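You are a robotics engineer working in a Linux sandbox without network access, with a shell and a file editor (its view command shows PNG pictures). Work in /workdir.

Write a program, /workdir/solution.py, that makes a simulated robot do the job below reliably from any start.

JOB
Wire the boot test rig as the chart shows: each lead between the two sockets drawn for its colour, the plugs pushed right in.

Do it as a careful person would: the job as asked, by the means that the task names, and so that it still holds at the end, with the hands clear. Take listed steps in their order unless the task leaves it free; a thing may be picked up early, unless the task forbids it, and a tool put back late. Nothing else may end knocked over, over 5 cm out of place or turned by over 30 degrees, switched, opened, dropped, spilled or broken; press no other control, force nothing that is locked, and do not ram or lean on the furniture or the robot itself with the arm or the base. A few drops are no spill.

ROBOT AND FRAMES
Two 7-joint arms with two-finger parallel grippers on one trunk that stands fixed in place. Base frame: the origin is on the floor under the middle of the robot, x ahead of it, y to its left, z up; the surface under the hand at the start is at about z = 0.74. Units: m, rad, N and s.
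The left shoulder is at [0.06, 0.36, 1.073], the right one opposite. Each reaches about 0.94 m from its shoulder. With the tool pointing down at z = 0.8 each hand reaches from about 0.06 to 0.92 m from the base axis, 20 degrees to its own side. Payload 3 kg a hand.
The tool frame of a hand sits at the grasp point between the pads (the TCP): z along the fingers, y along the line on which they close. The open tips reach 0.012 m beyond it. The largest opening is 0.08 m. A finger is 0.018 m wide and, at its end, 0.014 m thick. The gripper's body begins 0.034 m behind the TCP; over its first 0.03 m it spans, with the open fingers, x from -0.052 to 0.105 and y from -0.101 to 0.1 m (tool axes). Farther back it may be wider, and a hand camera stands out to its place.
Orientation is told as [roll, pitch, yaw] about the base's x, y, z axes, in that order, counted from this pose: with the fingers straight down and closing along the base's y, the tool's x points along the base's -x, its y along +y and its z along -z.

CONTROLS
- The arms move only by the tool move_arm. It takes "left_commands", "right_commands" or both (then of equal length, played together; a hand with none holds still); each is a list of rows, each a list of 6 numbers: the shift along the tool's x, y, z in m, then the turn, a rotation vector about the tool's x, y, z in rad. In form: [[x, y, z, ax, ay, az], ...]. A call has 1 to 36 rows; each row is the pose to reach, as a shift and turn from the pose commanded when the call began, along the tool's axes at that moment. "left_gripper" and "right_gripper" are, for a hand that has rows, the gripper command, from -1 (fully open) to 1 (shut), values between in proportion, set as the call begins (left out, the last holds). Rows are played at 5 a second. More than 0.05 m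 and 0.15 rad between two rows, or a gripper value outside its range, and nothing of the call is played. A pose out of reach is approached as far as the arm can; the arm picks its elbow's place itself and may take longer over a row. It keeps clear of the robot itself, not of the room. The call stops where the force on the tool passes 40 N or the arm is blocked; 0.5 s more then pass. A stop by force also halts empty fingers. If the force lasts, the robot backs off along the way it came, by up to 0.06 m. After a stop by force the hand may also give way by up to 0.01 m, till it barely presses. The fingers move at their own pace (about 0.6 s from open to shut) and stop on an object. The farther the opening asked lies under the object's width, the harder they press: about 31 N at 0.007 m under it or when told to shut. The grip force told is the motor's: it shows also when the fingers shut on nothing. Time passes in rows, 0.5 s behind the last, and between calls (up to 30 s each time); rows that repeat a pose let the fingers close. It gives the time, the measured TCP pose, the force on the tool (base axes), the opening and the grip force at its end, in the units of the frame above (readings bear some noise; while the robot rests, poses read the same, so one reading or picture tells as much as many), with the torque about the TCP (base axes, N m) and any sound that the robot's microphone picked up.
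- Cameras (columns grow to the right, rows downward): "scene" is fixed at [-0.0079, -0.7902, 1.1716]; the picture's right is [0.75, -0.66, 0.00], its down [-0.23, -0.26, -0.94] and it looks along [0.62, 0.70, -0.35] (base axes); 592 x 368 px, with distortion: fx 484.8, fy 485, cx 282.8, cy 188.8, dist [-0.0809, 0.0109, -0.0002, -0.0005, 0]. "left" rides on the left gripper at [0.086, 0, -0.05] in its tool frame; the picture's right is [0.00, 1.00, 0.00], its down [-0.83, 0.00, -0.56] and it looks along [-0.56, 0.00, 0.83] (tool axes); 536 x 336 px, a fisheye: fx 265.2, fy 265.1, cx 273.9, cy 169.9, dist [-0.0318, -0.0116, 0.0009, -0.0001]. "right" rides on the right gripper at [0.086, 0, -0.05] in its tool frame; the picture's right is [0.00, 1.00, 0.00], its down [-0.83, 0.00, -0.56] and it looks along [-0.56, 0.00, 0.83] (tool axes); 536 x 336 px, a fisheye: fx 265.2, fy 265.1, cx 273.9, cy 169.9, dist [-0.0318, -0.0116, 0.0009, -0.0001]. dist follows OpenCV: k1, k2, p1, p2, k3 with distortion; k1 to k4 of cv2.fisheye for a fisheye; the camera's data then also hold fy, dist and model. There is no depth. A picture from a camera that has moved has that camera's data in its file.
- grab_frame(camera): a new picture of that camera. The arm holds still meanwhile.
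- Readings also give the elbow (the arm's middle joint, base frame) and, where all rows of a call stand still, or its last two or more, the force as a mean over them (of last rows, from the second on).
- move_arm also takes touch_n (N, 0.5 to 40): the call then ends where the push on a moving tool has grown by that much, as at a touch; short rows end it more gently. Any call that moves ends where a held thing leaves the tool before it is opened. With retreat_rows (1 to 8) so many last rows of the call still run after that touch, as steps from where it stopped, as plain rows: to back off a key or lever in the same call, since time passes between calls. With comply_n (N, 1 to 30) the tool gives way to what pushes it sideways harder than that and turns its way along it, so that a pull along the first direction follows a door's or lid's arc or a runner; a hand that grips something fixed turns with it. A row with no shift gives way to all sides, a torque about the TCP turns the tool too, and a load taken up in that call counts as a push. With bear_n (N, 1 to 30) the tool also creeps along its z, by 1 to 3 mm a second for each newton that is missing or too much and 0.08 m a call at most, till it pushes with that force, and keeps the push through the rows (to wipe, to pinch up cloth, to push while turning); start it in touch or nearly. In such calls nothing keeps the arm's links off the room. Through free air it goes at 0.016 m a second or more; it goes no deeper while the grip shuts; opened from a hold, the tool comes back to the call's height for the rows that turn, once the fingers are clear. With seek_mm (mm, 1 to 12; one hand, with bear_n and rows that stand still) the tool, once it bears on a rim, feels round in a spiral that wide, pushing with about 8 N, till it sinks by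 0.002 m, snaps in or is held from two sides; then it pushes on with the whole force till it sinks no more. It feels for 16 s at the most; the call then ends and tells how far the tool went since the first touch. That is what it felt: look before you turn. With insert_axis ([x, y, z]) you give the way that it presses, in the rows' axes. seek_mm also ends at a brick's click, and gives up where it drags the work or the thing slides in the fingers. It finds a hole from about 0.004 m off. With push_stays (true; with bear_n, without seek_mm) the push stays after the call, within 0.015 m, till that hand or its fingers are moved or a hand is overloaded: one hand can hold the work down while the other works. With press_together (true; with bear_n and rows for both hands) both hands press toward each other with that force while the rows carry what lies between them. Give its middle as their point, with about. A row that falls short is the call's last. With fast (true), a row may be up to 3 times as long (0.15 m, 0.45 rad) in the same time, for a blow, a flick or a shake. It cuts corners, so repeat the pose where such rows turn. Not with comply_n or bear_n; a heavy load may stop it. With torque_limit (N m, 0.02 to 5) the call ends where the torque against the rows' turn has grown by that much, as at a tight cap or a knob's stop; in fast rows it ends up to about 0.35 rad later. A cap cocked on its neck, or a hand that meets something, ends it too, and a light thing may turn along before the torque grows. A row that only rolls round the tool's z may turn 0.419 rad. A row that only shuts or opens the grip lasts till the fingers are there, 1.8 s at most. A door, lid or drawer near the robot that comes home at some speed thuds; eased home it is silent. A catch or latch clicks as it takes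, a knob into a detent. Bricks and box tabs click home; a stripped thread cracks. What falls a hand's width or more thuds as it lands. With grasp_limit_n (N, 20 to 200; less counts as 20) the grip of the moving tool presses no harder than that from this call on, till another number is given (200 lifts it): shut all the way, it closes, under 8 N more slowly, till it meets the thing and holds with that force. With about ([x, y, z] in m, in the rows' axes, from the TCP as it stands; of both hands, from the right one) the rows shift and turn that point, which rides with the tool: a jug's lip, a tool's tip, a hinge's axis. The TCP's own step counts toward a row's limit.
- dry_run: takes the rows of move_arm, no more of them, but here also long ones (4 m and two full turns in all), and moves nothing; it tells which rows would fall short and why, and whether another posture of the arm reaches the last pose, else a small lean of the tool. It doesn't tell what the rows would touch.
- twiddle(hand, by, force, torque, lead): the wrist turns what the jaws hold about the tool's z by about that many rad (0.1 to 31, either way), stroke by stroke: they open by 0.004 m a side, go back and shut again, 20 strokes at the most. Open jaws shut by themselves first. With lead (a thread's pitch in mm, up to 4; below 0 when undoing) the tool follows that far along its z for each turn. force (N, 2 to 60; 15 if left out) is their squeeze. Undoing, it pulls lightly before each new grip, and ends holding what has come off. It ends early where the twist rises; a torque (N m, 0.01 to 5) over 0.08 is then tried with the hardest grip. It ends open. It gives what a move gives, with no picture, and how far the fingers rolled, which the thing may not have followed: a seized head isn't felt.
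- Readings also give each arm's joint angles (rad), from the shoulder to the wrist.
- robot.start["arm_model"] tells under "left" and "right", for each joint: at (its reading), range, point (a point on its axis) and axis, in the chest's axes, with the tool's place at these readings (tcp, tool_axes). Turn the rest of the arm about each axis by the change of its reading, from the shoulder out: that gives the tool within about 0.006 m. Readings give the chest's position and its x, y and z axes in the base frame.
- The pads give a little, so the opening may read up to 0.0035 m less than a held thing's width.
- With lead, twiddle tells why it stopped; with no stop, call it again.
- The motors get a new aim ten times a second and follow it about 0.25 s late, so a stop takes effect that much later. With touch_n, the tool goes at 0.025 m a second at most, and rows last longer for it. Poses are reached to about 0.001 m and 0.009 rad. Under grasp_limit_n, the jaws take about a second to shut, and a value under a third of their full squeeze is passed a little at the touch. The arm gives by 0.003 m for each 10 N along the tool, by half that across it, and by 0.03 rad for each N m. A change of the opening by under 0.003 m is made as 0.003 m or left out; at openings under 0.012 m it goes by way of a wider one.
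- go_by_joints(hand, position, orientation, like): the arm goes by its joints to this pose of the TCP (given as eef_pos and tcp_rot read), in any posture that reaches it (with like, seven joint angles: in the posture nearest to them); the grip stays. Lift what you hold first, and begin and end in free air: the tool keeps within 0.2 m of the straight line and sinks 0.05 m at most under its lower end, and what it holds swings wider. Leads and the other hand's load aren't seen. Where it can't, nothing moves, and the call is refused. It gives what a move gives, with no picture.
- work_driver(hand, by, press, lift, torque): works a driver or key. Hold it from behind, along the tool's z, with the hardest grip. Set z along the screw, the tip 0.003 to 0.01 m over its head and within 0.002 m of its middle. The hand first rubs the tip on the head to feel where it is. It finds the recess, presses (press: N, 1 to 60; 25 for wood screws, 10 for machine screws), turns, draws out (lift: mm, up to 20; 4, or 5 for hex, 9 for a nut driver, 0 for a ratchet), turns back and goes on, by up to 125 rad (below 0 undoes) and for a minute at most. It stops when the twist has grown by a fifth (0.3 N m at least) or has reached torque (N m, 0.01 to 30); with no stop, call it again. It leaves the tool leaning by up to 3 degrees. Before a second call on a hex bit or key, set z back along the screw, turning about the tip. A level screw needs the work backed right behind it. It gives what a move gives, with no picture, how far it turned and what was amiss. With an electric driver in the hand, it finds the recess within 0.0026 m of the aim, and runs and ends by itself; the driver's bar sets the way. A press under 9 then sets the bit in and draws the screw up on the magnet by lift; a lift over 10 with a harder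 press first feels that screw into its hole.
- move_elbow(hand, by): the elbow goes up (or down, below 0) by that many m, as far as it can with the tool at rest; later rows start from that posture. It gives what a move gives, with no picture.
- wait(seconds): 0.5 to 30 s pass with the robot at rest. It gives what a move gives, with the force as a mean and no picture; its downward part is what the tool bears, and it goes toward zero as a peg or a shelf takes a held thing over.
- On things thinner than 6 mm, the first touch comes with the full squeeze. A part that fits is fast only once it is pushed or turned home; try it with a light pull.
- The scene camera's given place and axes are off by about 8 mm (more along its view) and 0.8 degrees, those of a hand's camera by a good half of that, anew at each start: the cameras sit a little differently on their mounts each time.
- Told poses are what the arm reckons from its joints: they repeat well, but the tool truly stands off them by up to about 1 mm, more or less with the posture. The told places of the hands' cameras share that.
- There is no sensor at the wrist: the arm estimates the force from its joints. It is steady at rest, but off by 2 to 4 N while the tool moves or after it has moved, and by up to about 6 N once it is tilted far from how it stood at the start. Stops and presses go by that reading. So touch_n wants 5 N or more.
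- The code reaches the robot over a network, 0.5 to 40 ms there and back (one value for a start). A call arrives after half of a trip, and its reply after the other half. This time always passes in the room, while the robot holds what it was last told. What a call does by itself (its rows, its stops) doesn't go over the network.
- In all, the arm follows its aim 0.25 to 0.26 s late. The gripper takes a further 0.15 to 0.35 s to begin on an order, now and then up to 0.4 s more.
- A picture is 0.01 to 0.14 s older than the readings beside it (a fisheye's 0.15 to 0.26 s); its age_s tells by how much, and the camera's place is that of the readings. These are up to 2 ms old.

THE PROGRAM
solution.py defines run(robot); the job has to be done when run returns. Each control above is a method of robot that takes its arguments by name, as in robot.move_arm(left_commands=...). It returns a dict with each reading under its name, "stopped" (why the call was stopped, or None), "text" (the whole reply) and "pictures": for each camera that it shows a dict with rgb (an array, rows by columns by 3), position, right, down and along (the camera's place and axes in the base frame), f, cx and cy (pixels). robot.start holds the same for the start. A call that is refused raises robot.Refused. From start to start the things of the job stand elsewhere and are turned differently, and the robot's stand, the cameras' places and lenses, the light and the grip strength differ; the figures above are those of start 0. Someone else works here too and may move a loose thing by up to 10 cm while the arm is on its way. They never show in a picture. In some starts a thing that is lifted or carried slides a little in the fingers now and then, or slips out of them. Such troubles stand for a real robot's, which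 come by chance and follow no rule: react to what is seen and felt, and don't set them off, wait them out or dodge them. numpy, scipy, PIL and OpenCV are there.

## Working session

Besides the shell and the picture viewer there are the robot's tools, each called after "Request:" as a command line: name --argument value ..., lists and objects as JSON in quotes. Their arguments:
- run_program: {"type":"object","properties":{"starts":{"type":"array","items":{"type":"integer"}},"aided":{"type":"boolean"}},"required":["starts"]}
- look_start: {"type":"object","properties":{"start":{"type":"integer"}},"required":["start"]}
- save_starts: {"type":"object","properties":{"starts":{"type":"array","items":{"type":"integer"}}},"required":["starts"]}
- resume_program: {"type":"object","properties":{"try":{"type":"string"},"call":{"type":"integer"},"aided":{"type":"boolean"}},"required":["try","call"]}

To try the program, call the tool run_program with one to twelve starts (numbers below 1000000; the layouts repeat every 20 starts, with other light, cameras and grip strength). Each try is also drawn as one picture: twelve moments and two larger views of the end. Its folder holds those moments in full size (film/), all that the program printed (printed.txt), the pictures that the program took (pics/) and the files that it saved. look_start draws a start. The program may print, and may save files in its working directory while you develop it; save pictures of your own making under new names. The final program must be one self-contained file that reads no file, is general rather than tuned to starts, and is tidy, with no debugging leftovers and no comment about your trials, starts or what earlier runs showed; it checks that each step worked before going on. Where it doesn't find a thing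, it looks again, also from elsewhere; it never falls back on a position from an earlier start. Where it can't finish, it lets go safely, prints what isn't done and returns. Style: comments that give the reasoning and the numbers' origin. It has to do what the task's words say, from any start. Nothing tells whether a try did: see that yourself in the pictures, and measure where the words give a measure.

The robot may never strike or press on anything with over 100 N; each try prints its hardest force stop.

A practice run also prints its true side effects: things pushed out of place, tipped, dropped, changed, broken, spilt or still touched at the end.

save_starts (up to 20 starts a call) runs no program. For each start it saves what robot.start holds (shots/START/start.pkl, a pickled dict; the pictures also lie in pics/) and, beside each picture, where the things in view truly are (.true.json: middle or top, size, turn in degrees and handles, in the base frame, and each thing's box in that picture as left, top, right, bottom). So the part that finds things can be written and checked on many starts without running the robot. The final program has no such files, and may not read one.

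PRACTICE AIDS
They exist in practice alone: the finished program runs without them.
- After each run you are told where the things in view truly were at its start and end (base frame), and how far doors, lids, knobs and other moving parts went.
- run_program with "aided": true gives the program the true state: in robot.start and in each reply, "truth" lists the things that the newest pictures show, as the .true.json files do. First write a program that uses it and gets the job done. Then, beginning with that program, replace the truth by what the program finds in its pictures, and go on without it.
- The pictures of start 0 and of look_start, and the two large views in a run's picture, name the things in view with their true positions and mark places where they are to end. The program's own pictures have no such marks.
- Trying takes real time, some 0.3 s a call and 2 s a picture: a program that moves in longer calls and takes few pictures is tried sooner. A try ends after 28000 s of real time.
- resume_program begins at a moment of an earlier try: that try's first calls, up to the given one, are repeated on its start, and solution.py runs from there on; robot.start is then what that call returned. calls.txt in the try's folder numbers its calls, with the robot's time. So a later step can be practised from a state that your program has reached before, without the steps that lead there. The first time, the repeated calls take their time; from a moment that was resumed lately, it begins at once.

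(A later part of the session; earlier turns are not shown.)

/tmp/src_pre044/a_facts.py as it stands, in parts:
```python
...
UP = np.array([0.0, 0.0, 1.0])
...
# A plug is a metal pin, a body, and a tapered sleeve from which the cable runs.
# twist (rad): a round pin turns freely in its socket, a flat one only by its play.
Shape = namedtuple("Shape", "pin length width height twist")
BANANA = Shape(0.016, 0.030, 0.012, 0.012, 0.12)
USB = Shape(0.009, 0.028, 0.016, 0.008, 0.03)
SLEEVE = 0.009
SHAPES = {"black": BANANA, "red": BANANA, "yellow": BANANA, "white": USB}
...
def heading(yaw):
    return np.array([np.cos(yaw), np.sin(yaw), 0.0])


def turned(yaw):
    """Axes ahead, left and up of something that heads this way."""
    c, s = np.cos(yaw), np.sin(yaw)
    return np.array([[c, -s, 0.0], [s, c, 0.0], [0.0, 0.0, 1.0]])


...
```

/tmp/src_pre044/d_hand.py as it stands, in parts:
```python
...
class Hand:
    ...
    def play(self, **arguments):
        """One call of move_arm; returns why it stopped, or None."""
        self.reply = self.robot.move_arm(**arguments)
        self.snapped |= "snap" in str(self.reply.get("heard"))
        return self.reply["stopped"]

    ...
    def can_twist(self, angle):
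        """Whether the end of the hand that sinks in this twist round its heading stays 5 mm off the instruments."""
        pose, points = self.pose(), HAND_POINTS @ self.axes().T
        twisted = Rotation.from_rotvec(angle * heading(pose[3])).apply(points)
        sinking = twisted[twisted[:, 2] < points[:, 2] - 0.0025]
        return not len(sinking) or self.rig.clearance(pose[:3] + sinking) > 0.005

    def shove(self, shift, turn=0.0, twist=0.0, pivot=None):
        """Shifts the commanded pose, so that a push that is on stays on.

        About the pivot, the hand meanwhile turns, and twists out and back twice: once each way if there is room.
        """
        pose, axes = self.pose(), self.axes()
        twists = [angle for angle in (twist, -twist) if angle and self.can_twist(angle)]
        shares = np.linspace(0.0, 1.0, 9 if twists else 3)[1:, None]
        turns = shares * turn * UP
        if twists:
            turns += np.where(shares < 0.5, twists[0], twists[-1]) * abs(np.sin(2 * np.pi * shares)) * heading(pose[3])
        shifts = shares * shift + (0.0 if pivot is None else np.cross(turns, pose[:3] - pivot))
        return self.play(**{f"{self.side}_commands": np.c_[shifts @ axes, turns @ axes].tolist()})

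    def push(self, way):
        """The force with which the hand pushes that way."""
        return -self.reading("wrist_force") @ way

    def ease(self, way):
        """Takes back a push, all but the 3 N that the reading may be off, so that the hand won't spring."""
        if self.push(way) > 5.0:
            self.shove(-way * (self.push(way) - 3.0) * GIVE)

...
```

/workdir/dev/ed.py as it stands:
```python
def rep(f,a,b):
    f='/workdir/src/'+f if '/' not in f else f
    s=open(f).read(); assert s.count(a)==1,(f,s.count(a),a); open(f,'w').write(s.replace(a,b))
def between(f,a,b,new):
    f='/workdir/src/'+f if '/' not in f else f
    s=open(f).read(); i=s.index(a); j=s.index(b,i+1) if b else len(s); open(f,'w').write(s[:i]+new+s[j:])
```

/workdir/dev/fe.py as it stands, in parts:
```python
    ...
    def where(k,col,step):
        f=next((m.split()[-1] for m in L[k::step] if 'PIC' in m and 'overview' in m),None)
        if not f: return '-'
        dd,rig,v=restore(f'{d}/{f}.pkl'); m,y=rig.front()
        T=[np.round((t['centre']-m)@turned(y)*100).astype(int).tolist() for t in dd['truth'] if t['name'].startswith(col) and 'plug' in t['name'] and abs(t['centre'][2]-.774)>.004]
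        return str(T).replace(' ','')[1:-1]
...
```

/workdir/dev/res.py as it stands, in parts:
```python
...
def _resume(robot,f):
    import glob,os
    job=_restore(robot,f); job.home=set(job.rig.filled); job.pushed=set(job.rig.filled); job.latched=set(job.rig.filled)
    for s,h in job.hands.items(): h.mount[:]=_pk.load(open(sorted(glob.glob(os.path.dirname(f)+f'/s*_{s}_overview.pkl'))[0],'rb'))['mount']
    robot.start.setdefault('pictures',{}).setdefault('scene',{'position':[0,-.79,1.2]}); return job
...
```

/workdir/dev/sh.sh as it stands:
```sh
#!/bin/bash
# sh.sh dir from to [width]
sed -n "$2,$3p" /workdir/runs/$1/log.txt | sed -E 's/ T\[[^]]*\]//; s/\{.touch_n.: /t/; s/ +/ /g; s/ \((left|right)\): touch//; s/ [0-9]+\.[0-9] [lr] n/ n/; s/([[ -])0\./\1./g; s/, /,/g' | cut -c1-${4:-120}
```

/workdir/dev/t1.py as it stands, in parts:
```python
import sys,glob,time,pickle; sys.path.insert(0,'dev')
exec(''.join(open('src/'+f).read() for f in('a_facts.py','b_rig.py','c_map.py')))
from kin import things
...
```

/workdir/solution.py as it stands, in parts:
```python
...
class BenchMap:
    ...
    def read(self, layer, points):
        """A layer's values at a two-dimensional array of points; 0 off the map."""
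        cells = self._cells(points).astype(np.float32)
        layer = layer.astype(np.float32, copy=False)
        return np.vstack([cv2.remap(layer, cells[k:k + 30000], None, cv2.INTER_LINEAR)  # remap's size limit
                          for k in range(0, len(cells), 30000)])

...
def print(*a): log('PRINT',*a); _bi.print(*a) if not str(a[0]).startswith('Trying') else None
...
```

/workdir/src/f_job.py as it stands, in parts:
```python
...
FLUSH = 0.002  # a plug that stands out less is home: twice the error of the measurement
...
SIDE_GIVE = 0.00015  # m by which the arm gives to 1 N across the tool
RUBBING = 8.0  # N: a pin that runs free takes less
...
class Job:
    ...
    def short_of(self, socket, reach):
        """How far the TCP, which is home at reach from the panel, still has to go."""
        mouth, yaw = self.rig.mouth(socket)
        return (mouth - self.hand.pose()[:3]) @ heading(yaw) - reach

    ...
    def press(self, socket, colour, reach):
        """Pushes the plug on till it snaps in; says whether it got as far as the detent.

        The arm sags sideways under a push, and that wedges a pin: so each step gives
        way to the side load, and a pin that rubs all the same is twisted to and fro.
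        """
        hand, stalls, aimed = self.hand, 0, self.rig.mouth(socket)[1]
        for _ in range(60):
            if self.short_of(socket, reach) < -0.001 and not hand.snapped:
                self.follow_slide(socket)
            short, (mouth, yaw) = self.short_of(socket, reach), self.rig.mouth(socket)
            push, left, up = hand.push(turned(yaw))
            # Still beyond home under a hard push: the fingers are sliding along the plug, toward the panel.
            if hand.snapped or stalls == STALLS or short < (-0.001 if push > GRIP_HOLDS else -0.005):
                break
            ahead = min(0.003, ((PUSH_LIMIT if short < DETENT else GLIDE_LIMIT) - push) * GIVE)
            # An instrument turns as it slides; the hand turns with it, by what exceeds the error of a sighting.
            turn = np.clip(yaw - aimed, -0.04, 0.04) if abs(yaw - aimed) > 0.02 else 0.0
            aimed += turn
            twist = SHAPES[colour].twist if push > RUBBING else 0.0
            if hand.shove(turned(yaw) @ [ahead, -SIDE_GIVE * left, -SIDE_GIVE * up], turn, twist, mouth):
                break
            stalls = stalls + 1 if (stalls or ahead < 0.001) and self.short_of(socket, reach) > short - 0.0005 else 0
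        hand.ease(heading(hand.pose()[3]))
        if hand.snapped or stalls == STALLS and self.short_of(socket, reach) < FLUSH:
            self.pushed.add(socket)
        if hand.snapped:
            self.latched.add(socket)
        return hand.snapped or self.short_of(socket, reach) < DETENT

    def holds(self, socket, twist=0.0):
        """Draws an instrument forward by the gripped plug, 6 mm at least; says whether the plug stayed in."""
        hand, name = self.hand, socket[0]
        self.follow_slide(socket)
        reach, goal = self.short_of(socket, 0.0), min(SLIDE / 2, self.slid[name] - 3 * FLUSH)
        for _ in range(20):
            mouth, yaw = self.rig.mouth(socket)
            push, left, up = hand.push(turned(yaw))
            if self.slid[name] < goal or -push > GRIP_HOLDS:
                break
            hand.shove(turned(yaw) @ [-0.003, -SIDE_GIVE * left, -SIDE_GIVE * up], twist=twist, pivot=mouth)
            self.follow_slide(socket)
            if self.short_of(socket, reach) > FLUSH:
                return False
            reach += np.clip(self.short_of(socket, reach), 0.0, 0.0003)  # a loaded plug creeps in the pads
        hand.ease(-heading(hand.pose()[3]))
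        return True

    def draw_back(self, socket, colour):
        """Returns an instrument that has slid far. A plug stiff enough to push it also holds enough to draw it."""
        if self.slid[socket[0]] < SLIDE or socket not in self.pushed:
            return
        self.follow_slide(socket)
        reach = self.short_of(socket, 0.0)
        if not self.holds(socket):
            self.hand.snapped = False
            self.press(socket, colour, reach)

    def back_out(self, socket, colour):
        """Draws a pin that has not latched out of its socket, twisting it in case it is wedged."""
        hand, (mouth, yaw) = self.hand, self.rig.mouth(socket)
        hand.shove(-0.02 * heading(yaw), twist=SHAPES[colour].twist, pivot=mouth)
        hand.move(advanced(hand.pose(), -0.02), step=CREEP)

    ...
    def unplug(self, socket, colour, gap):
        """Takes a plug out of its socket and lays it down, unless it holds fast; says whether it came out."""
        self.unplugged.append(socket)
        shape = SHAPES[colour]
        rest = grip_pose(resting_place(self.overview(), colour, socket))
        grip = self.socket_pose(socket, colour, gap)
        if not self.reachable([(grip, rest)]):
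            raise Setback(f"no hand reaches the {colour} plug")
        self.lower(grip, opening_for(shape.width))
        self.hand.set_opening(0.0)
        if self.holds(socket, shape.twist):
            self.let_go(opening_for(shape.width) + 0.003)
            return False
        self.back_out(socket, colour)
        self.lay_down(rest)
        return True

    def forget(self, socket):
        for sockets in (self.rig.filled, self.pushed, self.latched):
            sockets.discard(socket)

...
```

```bash
cd /workdir && python - <<'P'
exec(open('dev/ed.py').read())
between('d_hand.py','    def shove(','    def push(','''    def shove(self, shift, turn=0.0, twist=0.0, sway=0.0, pivot=None):
        """Shifts the commanded pose, so that a push that is on stays on.

        About the pivot, the hand meanwhile turns, sways to the left and right,
        and twists out and back twice: once each way if there is room.
        """
        pose, axes = self.pose(), self.axes()
        twists = [angle for angle in (twist, -twist) if angle and self.can_twist(angle)]
        shares = np.linspace(0.0, 1.0, 9 if twists or sway else 3)[1:, None]
        wave = np.sin(2 * np.pi * shares)
        turns = (shares * turn + wave * sway) * UP
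        if twists:
            turns += np.where(shares < 0.5, twists[0], twists[-1]) * abs(wave) * heading(pose[3])
        shifts = shares * shift + (0.0 if pivot is None else np.cross(turns, pose[:3] - pivot))
        return self.play(**{f"{self.side}_commands": np.c_[shifts @ axes, turns @ axes].tolist()})

''')
rep('a_facts.py','''# twist (rad): a round pin turns freely in its socket, a flat one only by its play.
Shape = namedtuple("Shape", "pin length width height twist")
BANANA = Shape(0.016, 0.030, 0.012, 0.012, 0.12)
USB = Shape(0.009, 0.028, 0.016, 0.008, 0.03)''','''# wiggle is the twist and the sway (rad) that free a wedged pin: a round one turns freely in
# its socket; a flat one turns only by its play, and binds at its edges if it heads a little off.
Shape = namedtuple("Shape", "pin length width height wiggle")
BANANA = Shape(0.016, 0.030, 0.012, 0.012, (0.12, 0.0))
USB = Shape(0.009, 0.028, 0.016, 0.008, (0.03, 0.05))
STILL = (0.0, 0.0)''')
rep('f_job.py','''            twist = SHAPES[colour].twist if push > RUBBING else 0.0
            if hand.shove(turned(yaw) @ [ahead, -SIDE_GIVE * left, -SIDE_GIVE * up], turn, twist, mouth):''','''            wiggle = SHAPES[colour].wiggle if push > RUBBING else STILL
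            if hand.shove(turned(yaw) @ [ahead, -SIDE_GIVE * left, -SIDE_GIVE * up], turn, *wiggle, mouth):''')
rep('f_job.py','def holds(self, socket, twist=0.0):','def holds(self, socket, wiggle=STILL):')
rep('f_job.py','-SIDE_GIVE * up], twist=twist, pivot=mouth)','-SIDE_GIVE * up], 0.0, *wiggle, mouth)')
rep('f_job.py','hand.shove(-0.02 * heading(yaw), twist=SHAPES[colour].twist, pivot=mouth)','hand.shove(-0.02 * heading(yaw), 0.0, *SHAPES[colour].wiggle, mouth)')
rep('f_job.py','self.holds(socket, shape.twist)','self.holds(socket, shape.wiggle)')
P
cat > dev/usbres.sh <<'E'
#!/bin/bash
# usbres.sh RUN PKL REACH
cd /workdir; dev/mk.sh >/dev/null; cat dev/res.py >> solution.py; cat >> solution.py <<P
def _run(robot):
    job=_resume(robot,'/workdir/runs/$1/$2.pkl'); s=('dock','USB'); job.hand.snapped=False
    r=job.press(s,'white',$3); print(r,job.hand.snapped,round(job.slid['dock'],4))
P
E
chmod +x dev/usbres.sh; dev/usbres.sh 043_start6010 s091_right_insert 0.0211
```

```text
(no output)
```

Request:
resume_program --try "043_start6010" --call 493

```text
start 6010: the program ran to its end; ended at 1160 s after 23 calls; force stops 0; side effects: white test lead b is still touched; picture: runs/044_start6010/film.png
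truly, at the start (base frame, m): black lead middle [0.486, 0.202, 0.744]; black test plug middle [0.441, 0.037, 0.746], turned -1.0 degrees; black test plug middle [0.489, 0.031, 0.746], turned -5.0 degrees; red lead middle [0.548, -0.302, 0.743]; red test plug middle [0.506, -0.193, 0.746], turned 30.0 degrees; red test plug middle [0.547, -0.169, 0.746], turned 30.0 degrees; yellow lead middle [0.446, 0.061, 0.744]; yellow test plug middle [0.371, -0.045, 0.746], turned -21.0 degrees; yellow test plug middle [0.414, -0.065, 0.746], turned -23.0 degrees; white lead middle [0.322, -0.305, 0.742]; white data plug middle [0.328, -0.137, 0.744], turned -10.0 degrees; white data plug middle [0.375, -0.146, 0.744], turned -10.0 degrees; bench supply middle [0.648, 0.051, 0.787], turned -81.0 degrees; boot dock middle [0.661, -0.3, 0.774], turned -99.0 degrees; ammeter middle [0.679, -0.131, 0.782], turned -94.0 degrees; wiring chart middle [0.872, -0.183, 0.917], turned -91.0 degrees
truly, at the end (base frame, m): black lead middle [0.43, -0.109, 0.753]; black test plug middle [0.578, -0.277, 0.774], turned 86.0 degrees; black test plug middle [0.575, 0.06, 0.774], turned 98.0 degrees; red lead middle [0.474, -0.013, 0.757]; red test plug middle [0.586, -0.015, 0.774], turned -82.0 degrees; red test plug middle [0.591, -0.085, 0.774], turned -94.0 degrees; yellow lead middle [0.493, -0.12, 0.769]; yellow test plug middle [0.58, -0.235, 0.774], turned 86.0 degrees; yellow test plug middle [0.588, -0.127, 0.774], turned -94.0 degrees; white lead middle [0.44, -0.115, 0.755]; white data plug middle [0.564, 0.096, 0.774], turned -79.0 degrees; white data plug middle [0.569, -0.321, 0.772], turned -94.0 degrees; boot dock middle [0.669, -0.285, 0.774], turned -94.0 degrees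; ammeter middle [0.679, -0.133, 0.782], turned -94.0 degrees; wiring chart middle [0.872, -0.183, 0.917], turned -91.0 degrees; bench supply middle [0.667, 0.054, 0.787], turned -82.0 degrees
True False 0.0163
```

```bash
cd /workdir && dev/sh.sh 044_start6010 1 60 110 | grep -v -E "PIC|follow"; ls runs/044_start6010/*.pkl | xargs -n1 basename; cat dev/pics.py
```

```text
PRESS (dock USB) white .0211
 #1 n2 p[.5378,-.2961,.7842] r[.0,-.44,-.27] F[-7.4,.0,.0] w0.0148 
 #2 n2 p[.5389,-.2968,.7838] r[.0,-.43,-.27] F[-10.7,1.8,.7] w0.0148 
 #3 n8 p[.5405,-.2978,.7836] r[-.0,-.43,-.27] F[-10.7,1.1,3.7] w0.0148 
 #4 n8 p[.5445,-.3001,.7836] r[-.01,-.43,-.27] F[-6.9,-.5,-1.3] w0.0148 
 #5 n2 p[.5446,-.3001,.7837] r[-.01,-.43,-.26] F[-15.3,.0,.8] w0.0148 
 #6 n8 p[.5474,-.3032,.7835] r[-.01,-.43,-.27] F[-15.0,-2.1,1.7] w0.0148 
 #8 n8 p[.5482,-.3048,.7839] r[-.01,-.43,-.24] F[-9.6,-2.7,.5] w0.0148 
 #9 n8 p[.5494,-.307,.784] r[-.0,-.43,-.2] F[-14.6,-2.7,2.1] w0.0148 
 #10 n8 p[.5516,-.3088,.7841] r[-.01,-.43,-.19] F[-15.1,-4.5,-.8] w0.0148 
 #11 n8 p[.5539,-.3108,.7842] r[-.01,-.43,-.19] F[-17.3,-4.7,3.1] w0.0148 
 #13 n8 p[.5566,-.3134,.7845] r[-.01,-.43,-.17] F[-16.3,-5.9,-1.4] w0.0148 
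 #14 n8 p[.5591,-.3151,.7841] r[-.01,-.43,-.17] F[-16.9,-4.8,1.7] w0.0148 
 #16 n8 p[.5622,-.3178,.7842] r[-.01,-.43,-.13] F[-15.2,-5.6,-.1] w0.0148 
 #18 n8 p[.5652,-.3206,.7846] r[-.01,-.43,-.1] F[-13.6,-7.8,.8] w0.0148 
 #20 n8 p[.5662,-.3208,.7847] r[-.01,-.43,-.07] F[-22.0,-5.0,3.6] w0.0148 
 #21 n8 p[.5687,-.3211,.7851] r[-.01,-.42,-.06] F[-22.1,-1.8,1.2] w0.0148 
 #23 n2 p[.5687,-.3211,.785] r[-.01,-.43,-.07] F[-5.0,-3.2,-.4] w0.0148 
 press -> True 
PRINT True False .0163
END sim 1159.7 calls 23 cpu 3
s000_right_press.pkl
s001_right_press.pkl
s002_right_press.pkl
s003_right_press.pkl
s004_right_press.pkl
s005_right_press.pkl
# pics.py out dir cols scale n...
import pickle,cv2,numpy as np,glob,sys
out,dr,cols,sc=sys.argv[1],sys.argv[2],int(sys.argv[3]),float(sys.argv[4]); ims=[]
for n in sys.argv[5:]:
    f=glob.glob(f'{dr}/s{int(n):03d}_*.pkl')[0]; d=pickle.load(open(f,'rb')); im=cv2.resize(d['pic']['rgb'][::-1,::-1,::-1].copy(),None,fx=sc,fy=sc,interpolation=cv2.INTER_CUBIC); cv2.putText(im,f.split('/')[-1][:-4],(4,16),0,0.5,(0,255,0),1); ims.append(im)
ims+=[ims[0]*0]*(-len(ims)%cols)
cv2.imwrite(out,np.vstack([np.hstack(ims[k:k+cols]) for k in range(0,len(ims),cols)]))
```

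```bash
cd /workdir && cat dev/usb.py; python dev/usb.py 039 040 043 | cut -c1-130 | sort -k2,2 | head -80
```

```text
import re,sys,glob,numpy as np
for pat in sys.argv[1:]:
  for f in sorted(glob.glob(f'runs/{pat}*/log.txt')):
    L=open(f).read().split('\n')
    for i,l in enumerate(L):
        if l.startswith('INSERT') and 'white' in l:
            j=next((k for k in range(i,min(i+20,len(L))) if L[k].startswith('FEEL_IN')),None)
            if j is None: continue
            home=np.array(eval(L[j][8:])); h=np.array([np.cos(home[3]),np.sin(home[3]),0]); out=[]
            for m in L[j+1:j+70]:
                if m.startswith('PRESS'): out.append('|'); continue
                if m.startswith('  press') or 'felt False' in m: break
                g=re.search(r'p(\[[^]]*\]).*F(\[[^]]*\])',m)
                if g and ('|' in out or 'STOP' in m or 'HEARD' in m):
                    d=(np.array(eval(g.group(1)))-home[:3])@h*1000+9; F=-np.array(eval(g.group(2)))@h
                    out.append(f"{d:.1f}"+(f"/{F:.0f}" if '|' in out else '')+('S' if 'snap' in m else ''))
            print(f.split('/')[1].replace('_start',':'),l[8:11],' '.join(out[:14]))
039:1004 doc 0.9 4.3 | 4.3/4 6.1/7 9.1/8 12.0/9 15.8/7 18.9/7 21.4/9 25.1/7 27.4/8 31.2/8 33.5/10
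039:1005 doc 1.7 1.9 1.8 3.7 | 4.0/7 4.4/9 5.2/10 5.7/15 7.9/13 9.6/16 12.0/20S 12.0/2
039:1007 doc -0.3 0.0 0.0 4.0 | 4.5/6 7.3/8 10.1/8S 10.1/2
039:1009 doc 0.9 3.7 | 4.2/5 5.5/8 9.5/7S 9.5/3
039:1010 doc 1.0 3.3 | 3.5/10 4.6/10 6.6/12 10.0/11 12.5/11S 12.5/6
039:1013 doc 3.0 5.6 | 5.7/7 7.3/9 10.9/9 13.7/8 17.4/7 19.4/7 22.9/9 25.8/8 29.1/7 32.4/7 35.3/8
039:1017 doc 0.8 3.9 | 3.9/7 5.2/9 7.5/10 11.0/11S 11.0/4
039:1019 doc -2.7 0.7 | 1.2/7 3.0/9 6.7/7S 6.7/5
039:2009 doc 1.2 3.9 | 3.9/8 4.4/8 5.7/12 9.1/8S 9.2/2
039:2010 doc 1.1 4.1 | 5.2/4 6.5/10 10.7/8 13.4/9S 13.5/2
039:3009 doc 0.4 2.9 | 3.0/11 4.7/8 5.9/10 9.4/13S 9.3/3
039:3010 doc 0.9 3.4 | 3.5/4 4.8/9 7.6/10 10.2/11 13.9/9 16.7/9 20.5/9S 20.4/5
040:5000 doc 0.7 3.6 | 3.8/8 4.4/10 7.6/12 9.8/11S 9.8/6
040:5001 doc 0.3 2.4 | 3.7/6 5.0/8 8.1/8 10.2/12S 10.2/3
040:5002 doc 1.1 3.2 | 4.2/9 4.6/11 5.9/15 8.4/17 10.2/21S 10.1/2
040:5003 doc 1.8 3.9 | 4.3/8 5.5/9 7.6/12 11.1/7 13.7/11 16.8/11S 18.2/-2
040:5006 doc -5.7 -9.8 -8.8 -2.3 | 0.6/1 0.8/11 0.9/18 1.3/25 1.3/3
040:5006 doc 0.8 2.5 3.1 | 3.3/9 4.6/7 5.1/10 5.8/10 7.9/12 11.1/12 14.4/15 18.3/11 20.5/14 24.5/11
040:5008 doc 0.5 2.7 | 3.7/10 4.1/7 5.4/11 9.3/10S 9.3/2
040:5011 doc 1.7 4.1 | 5.3/7 6.3/10 10.2/9S 10.2/4
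040:5012 doc 3.4 6.3 | 6.4/6 7.6/10 9.7/12 12.9/10S 12.9/4
040:5014 doc 1.7 4.3 | 5.4/6 6.9/9 11.0/8S 11.0/3
040:5015 doc 0.3 1.8 2.2 | 2.7/8 3.4/8 4.3/11 4.6/9 6.9/12 11.4/7 13.6/7 17.0/10 20.8/6 23.2/7
040:5016 doc 0.6 4.5 | 4.6/6 7.4/9 9.6/10S 9.6/3
040:5018 doc 0.7 2.5 0.6 2.4 3.1 | 3.2/6 3.8/12 4.1/12 4.4/9 5.9/12 9.6/10 14.5/7 17.0/8
043:6000 doc 0.7 4.2 | 4.3/6 6.6/9 10.1/8S 10.1/5
043:6001 doc 1.5 4.3 | 4.4/6 5.2/11 7.7/11 10.6/15 14.5/7 17.7/10 21.1/9 24.2/9 27.0/8 30.4/11 33.7/10
043:6002 doc 1.3 3.5 | 4.4/6 5.5/10 9.1/10 11.8/9 15.9/7 17.6/9S 17.6/3
043:6004 doc 0.3 3.2 | 3.2/6 4.1/11 7.1/10 11.9/8 13.2/10 17.2/9 20.6/8 23.6/8 25.3/9 29.8/5 32.9/6
043:6005 doc 0.5 3.0 | 3.0/6 4.2/10 7.1/12 8.1/14 9.3/22S 9.2/4
043:6006 doc 0.4 2.1 0.7 2.8 | 3.1/8 3.6/9 4.1/9 5.5/8 7.8/9 10.9/11 13.3/9 16.6/8 20.1/9
043:6006 doc 3.6 5.2 5.2 4.5 4.7 6.9 | 7.5/9 7.4/9 8.5/9 10.9/9 14.6/8 17.2/8 18.2/9
043:6007 doc 2.1 4.8 | 4.9/10 5.5/10 6.1/11 7.9/15 11.1/14 13.7/13 18.8/7 20.9/10 24.1/7 26.6/10 30.9/5
043:6009 doc 0.2 2.5 | 3.0/8 4.3/10 5.3/13 9.2/10S 9.2/3
043:6010 doc -0.4 -0.4 -0.4 1.6 | 1.9/7 3.0/11 3.1/9 5.9/9 9.4/9 10.5/11 11.9/9 12.2/16 15.2/14
043:6017 doc 1.0 1.2 1.1 3.5 | 3.8/8 4.8/11 7.8/11 9.9/12 14.6/7 17.6/9 19.8/9 23.6/8 27.1/5
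043:6019 doc 0.7 4.0 | 4.0/10 4.6/9 6.3/15 9.8/11 12.5/10S 12.6/5
043:7010 doc 1.2 5.5 | 6.0/6 8.7/7 10.6/10S 10.6/6
039:1004 sup 2.2 4.6 | 4.6/5 5.7/9 6.3/11 9.1/13 11.6/13 14.8/13 18.8/11 21.3/12 23.3/15S 23.3/3
039:1005 sup -0.9 1.5 | 1.6/9 2.4/10 2.7/11 4.1/17 6.5/18 8.7/19S 8.7/1
039:1007 sup 0.7 0.4 0.6 3.0 | 3.4/9 4.3/7 5.6/12 8.3/9 10.9/13S 10.8/1
039:1009 sup -0.3 2.3 | 2.4/7 2.9/9 3.3/10 4.4/16 7.8/16S 8.7/2
039:1010 sup -0.5 1.6 | 1.8/10 2.6/8 3.2/12 5.3/13 7.5/16 11.6/12S 11.7/4
039:1013 sup -0.2 1.7 | 3.3/5 4.5/8 7.6/8S 8.1/2
039:1017 sup 0.4 0.6 3.3 | 3.7/6 4.6/8 5.7/11 8.2/12 12.1/11 14.7/13S 14.7/2
039:1019 sup 0.6 4.8 | 4.8/6 7.5/8 9.8/9S 9.7/4
039:2009 sup 1.2 3.2 | 3.7/7 4.6/10 5.0/9 7.3/12 10.4/7S 10.6/4
039:2010 sup 0.1 3.1 | 3.1/5 3.7/10 6.1/11 9.3/12 11.4/12 14.9/12 18.4/9 19.9/13S 19.9/3
039:3009 sup 1.7 3.5 | 3.9/11 4.2/8 4.9/12 5.1/8 5.1/12 5.3/10 6.7/18 10.5/13S 10.5/4
039:3010 sup 0.3 3.8 | 4.0/6 5.6/9 8.5/10 10.9/11 12.8/12 15.8/11S 15.8/2
040:5000 sup 0.4 2.5 | 2.8/8 2.9/10 3.8/12 4.1/12 6.0/13 8.5/13S 9.5/3
040:5001 sup -0.5 1.2 -0.5 0.6 -0.4 -0.5 -0.6 1.5 | 1.9/5 3.1/10 5.6/9 7.5/11 10.6/11
040:5002 sup -0.2 1.5 2.2 | 2.2/6 3.3/10 4.0/11 4.3/13 5.9/16 9.5/13 12.3/13 14.8/13 18.2/15S 18.2/2
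040:5003 sup 0.9 3.4 | 4.4/8 4.8/10 7.9/11 10.0/13S 10.0/4
040:5006 sup 0.2 1.8 0.9 0.0 0.2 0.2 0.4 0.1 0.2 0.2 0.1 0.1 0.1 0.3
040:5008 sup 0.1 2.5 | 2.7/6 4.0/8 7.0/9 9.0/14S 9.0/3
040:5011 sup -0.8 -0.8 -0.7 -0.6 -0.7 1.8 | 3.0/4 5.3/8 7.6/8S 7.8/3
040:5012 sup 0.8 3.2 | 4.6/6 5.4/10 9.7/8S 9.7/1
040:5014 sup 0.4 1.1 0.4 1.2 0.3 0.6 2.7 | 3.1/7 4.0/8 5.5/14 8.3/11 10.4/13S 10.3/5
040:5015 sup -0.4 0.2 0.1 -0.5 2.3 | 2.3/7 3.5/14 4.7/16 7.2/14 10.7/12 12.6/16S 12.5/3
040:5016 sup 0.3 0.2 0.1 2.5 | 3.0/5 4.0/10 7.2/10 9.3/11S 9.3/3
040:5018 sup 0.1 0.6 1.8 0.5 0.7 0.2 1.1 0.3 -0.0 0.2 0.3 0.1 0.2 0.2
040:5018 sup 0.8 2.5 1.8 1.2 1.2 1.0 1.5 0.6 2.6 | 2.9/7 3.6/10 4.0/9 4.3/13
043:6000 sup -0.4 2.1 | 2.1/11 2.6/9 3.5/10 5.5/14 8.3/14S 8.7/4
043:6001 sup 0.4 2.5 | 2.6/9 2.9/8 2.9/12 4.0/8 4.6/15 8.6/15 11.0/13 12.8/14 16.0/15 19.2/17 22.0/15
043:6002 sup 1.6 6.1 | 6.1/7 8.9/11 10.7/12S 10.7/3
043:6002 sup 1.9 3.0 3.7 2.3 2.1 2.3 2.2 2.1 3.8 | 4.0/7 4.0/9 4.3/11 4.2/13
043:6004 sup 0.4 2.2 3.0 | 3.2/7 4.1/9 4.4/11 4.9/11 7.9/13 10.4/13 14.3/12 17.5/14 20.1/13 22.9/14S
043:6005 sup -0.1 2.4 | 2.7/10 3.3/8 3.4/11 4.1/10 6.5/12 9.2/14S 9.2/4
043:6006 sup -0.3 2.5 | 3.0/6 4.3/10 7.0/8S 7.0/3
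043:6007 sup 0.0 2.5 | 3.0/8 3.6/9 5.5/11 8.5/10 11.8/8 14.8/9S 14.9/2
043:6009 sup 0.3 -0.1 3.1 | 3.1/7 3.1/11 4.5/10 5.2/13 8.6/15 10.5/13 13.3/16S 13.1/3
043:6010 sup 1.6 4.0 | 4.2/8 5.0/10 5.4/9 7.5/12 10.0/13 13.6/14 15.8/11 18.3/13 21.9/12S 21.9/4
043:6017 sup -0.4 -0.6 -0.6 2.6 | 3.0/8 4.7/13 7.7/10S 7.7/5
043:6019 sup 0.1 3.7 | 4.3/5 7.2/7 9.2/10S 9.2/6
043:7010 sup -1.5 0.6 | 0.7/7 1.8/11 2.2/10 3.7/14 7.2/14 10.5/13S 10.5/2
```

```bash
cd /workdir && python - <<'P'
exec(open('dev/ed.py').read())
rep('d_hand.py','turns = (shares * turn + wave * sway) * UP','turns = shares * turn * UP + wave * sway * 2 * axes[:, 1]')
P
dev/usbres.sh 043_start6010 s091_right_insert 0.0211
```

```text
(no output)
```

Request:
resume_program --try "043_start6010" --call 493

```text
start 6010: the program ran to its end; ended at 1162 s after 25 calls; force stops 0; side effects: white test lead b is still touched; picture: runs/045_start6010/film.png
truly, at the start (base frame, m): black lead middle [0.486, 0.202, 0.744]; black test plug middle [0.441, 0.037, 0.746], turned -1.0 degrees; black test plug middle [0.489, 0.031, 0.746], turned -5.0 degrees; red lead middle [0.548, -0.302, 0.743]; red test plug middle [0.506, -0.193, 0.746], turned 30.0 degrees; red test plug middle [0.547, -0.169, 0.746], turned 30.0 degrees; yellow lead middle [0.446, 0.061, 0.744]; yellow test plug middle [0.371, -0.045, 0.746], turned -21.0 degrees; yellow test plug middle [0.414, -0.065, 0.746], turned -23.0 degrees; white lead middle [0.322, -0.305, 0.742]; white data plug middle [0.328, -0.137, 0.744], turned -10.0 degrees; white data plug middle [0.375, -0.146, 0.744], turned -10.0 degrees; bench supply middle [0.648, 0.051, 0.787], turned -81.0 degrees; boot dock middle [0.661, -0.3,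 0.774], turned -99.0 degrees; ammeter middle [0.679, -0.131, 0.782], turned -94.0 degrees; wiring chart middle [0.872, -0.183, 0.917], turned -91.0 degrees
truly, at the end (base frame, m): black lead middle [0.431, -0.11, 0.753]; black test plug middle [0.578, -0.279, 0.774], turned 86.0 degrees; black test plug middle [0.575, 0.06, 0.774], turned 98.0 degrees; red lead middle [0.474, -0.013, 0.757]; red test plug middle [0.586, -0.015, 0.774], turned -82.0 degrees; red test plug middle [0.591, -0.085, 0.774], turned -94.0 degrees; yellow lead middle [0.493, -0.121, 0.769]; yellow test plug middle [0.58, -0.238, 0.774], turned 86.0 degrees; yellow test plug middle [0.588, -0.127, 0.774], turned -94.0 degrees; white lead middle [0.44, -0.115, 0.754]; white data plug middle [0.564, 0.096, 0.774], turned -79.0 degrees; white data plug middle [0.568, -0.324, 0.771], turned -95.0 degrees; boot dock middle [0.669, -0.288, 0.774], turned -94.0 degrees; ammeter middle [0.679, -0.133, 0.782], turned -94.0 degrees; wiring chart middle [0.872, -0.183, 0.917], turned -91.0 degrees; bench supply middle [0.667, 0.054, 0.787], turned -82.0 degrees
True False 0.017
```

```bash
cd /workdir && dev/sh.sh 045_start6010 1 60 110 | grep -v -E "PIC|follow"; python dev/pics.py /tmp/a.png runs/045_start6010 2 1.5 0 2
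```

```text
PRESS (dock USB) white .0211
 #1 n2 p[.5378,-.2961,.7842] r[.0,-.44,-.27] F[-7.4,.0,.0] w0.0148 
 #2 n2 p[.5389,-.2968,.7838] r[.0,-.43,-.27] F[-10.7,1.8,.7] w0.0148 
 #3 n8 p[.5419,-.2995,.783] r[-.0,-.44,-.27] F[-9.4,-1.6,2.1] w0.0148 
 #4 n8 p[.5444,-.3008,.783] r[.0,-.43,-.27] F[-7.5,-3.1,-1.1] w0.0148 
 #5 n2 p[.5449,-.3011,.7829] r[.0,-.43,-.27] F[-14.3,-.8,1.1] w0.0148 
 #7 n8 p[.5466,-.3043,.783] r[-.01,-.43,-.23] F[-9.2,-3.5,-.9] w0.0148 
 #8 n8 p[.5474,-.3056,.7828] r[-.01,-.43,-.24] F[-13.0,-4.2,-.4] w0.0148 
 #9 n8 p[.5498,-.3079,.783] r[-.01,-.43,-.23] F[-15.1,-3.5,2.7] w0.0148 
 #10 n8 p[.5525,-.3097,.783] r[-.01,-.43,-.23] F[-12.5,-4.2,-2.7] w0.0148 
 #12 n8 p[.5546,-.3124,.783] r[-.01,-.42,-.2] F[-17.1,-3.9,1.4] w0.0148 
 #13 n8 p[.5565,-.3144,.7827] r[-.01,-.43,-.19] F[-18.8,-6.4,.7] w0.0148 
 #15 n8 p[.5592,-.3167,.7827] r[-.01,-.43,-.15] F[-17.0,-4.8,-.2] w0.0148 
 #17 n8 p[.5619,-.319,.7829] r[-.01,-.43,-.15] F[-16.2,-6.0,.8] w0.0152 
 #19 n8 p[.5654,-.3218,.7833] r[-.01,-.42,-.12] F[-16.6,-8.0,.8] w0.0152 
 #21 n8 p[.5672,-.323,.784] r[-.01,-.42,-.09] F[-17.7,-5.7,2.2] w0.0148 
 #23 n8 p[.5691,-.3233,.7843] r[-.01,-.42,-.08] F[-22.7,-4.5,2.1] w0.0152 
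 #25 n2 p[.5691,-.3234,.7842] r[-.01,-.43,-.08] F[-4.7,-6.8,-1.5] w0.0152 
 press -> True 
PRINT True False .017
END sim 1161.7 calls 25 cpu 4
```

```bash
cd /workdir && cp /tmp/src_pre044/*.py src/ && python - <<'P'
exec(open('dev/ed.py').read())
rep('f_job.py','''            if self.short_of(socket, reach) > FLUSH:
                return False
        hand.ease(-heading''','''            if self.short_of(socket, reach) > FLUSH:
                return False
            reach += np.clip(self.short_of(socket, reach), 0.0, 0.0003)  # a loaded plug creeps in the pads
        hand.ease(-heading''')
rep('f_job.py','''            self.hand.snapped = False
            self.forget(socket)
            self.press(socket, colour, reach)
''','''            self.hand.snapped = False
            self.press(socket, colour, reach)
''')
P
dev/mk.sh; python dev/lint.py
```

```text
1912 solution.py
unused local _fe r
unused local _ge j
unused local _ge r
unused local search row
unused def __getattr__
long 1818 311 _pk.dump(dict(pic=o['pictures'][c],truth=s.truth,cam=c,mount
long 1822 224 if 'plug' in t['name'] and np.linalg.norm(t['centre']-p[:3])
long 1827 176 ex={a:(round(float(b),2) if isinstance(b,float) else b) for 
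long 1828 467 log(f"  #{s.k} {s.t:.1f} {h[0]} n{len(k.get(h+'_commands',[]
long 1833 175 if isinstance(x,Plug): return f'<{x.colour} {np.round(x.midd
long 1843 145 t=min(T,key=lambda t:np.linalg.norm(t['centre']-p.middle)); 
long 1862 136 return f'{_LK[0]:.2f} dz {(rig.levels.get(n,0.74)-0.74)*1000
long 1874 121 ks=' '.join(str(v) if isinstance(v,float) else getattr(v,'__
long 1877 170 if not r: log('  no',name,_fmt(s.plug),ks,'clear %.3f room %
long 1885 149 if r: log('FETCH '+_fmt(r[0][:2]) if means=='haul' else _TAG
long 1894 176 _wrap(Job,'holds',pre=False,post=True); _wrap(Job,'way_down'
long 1902 173 log('FEEL_IN',_fmt(home)); h=j.hand; r=_fi(j,home,shape); lo
```

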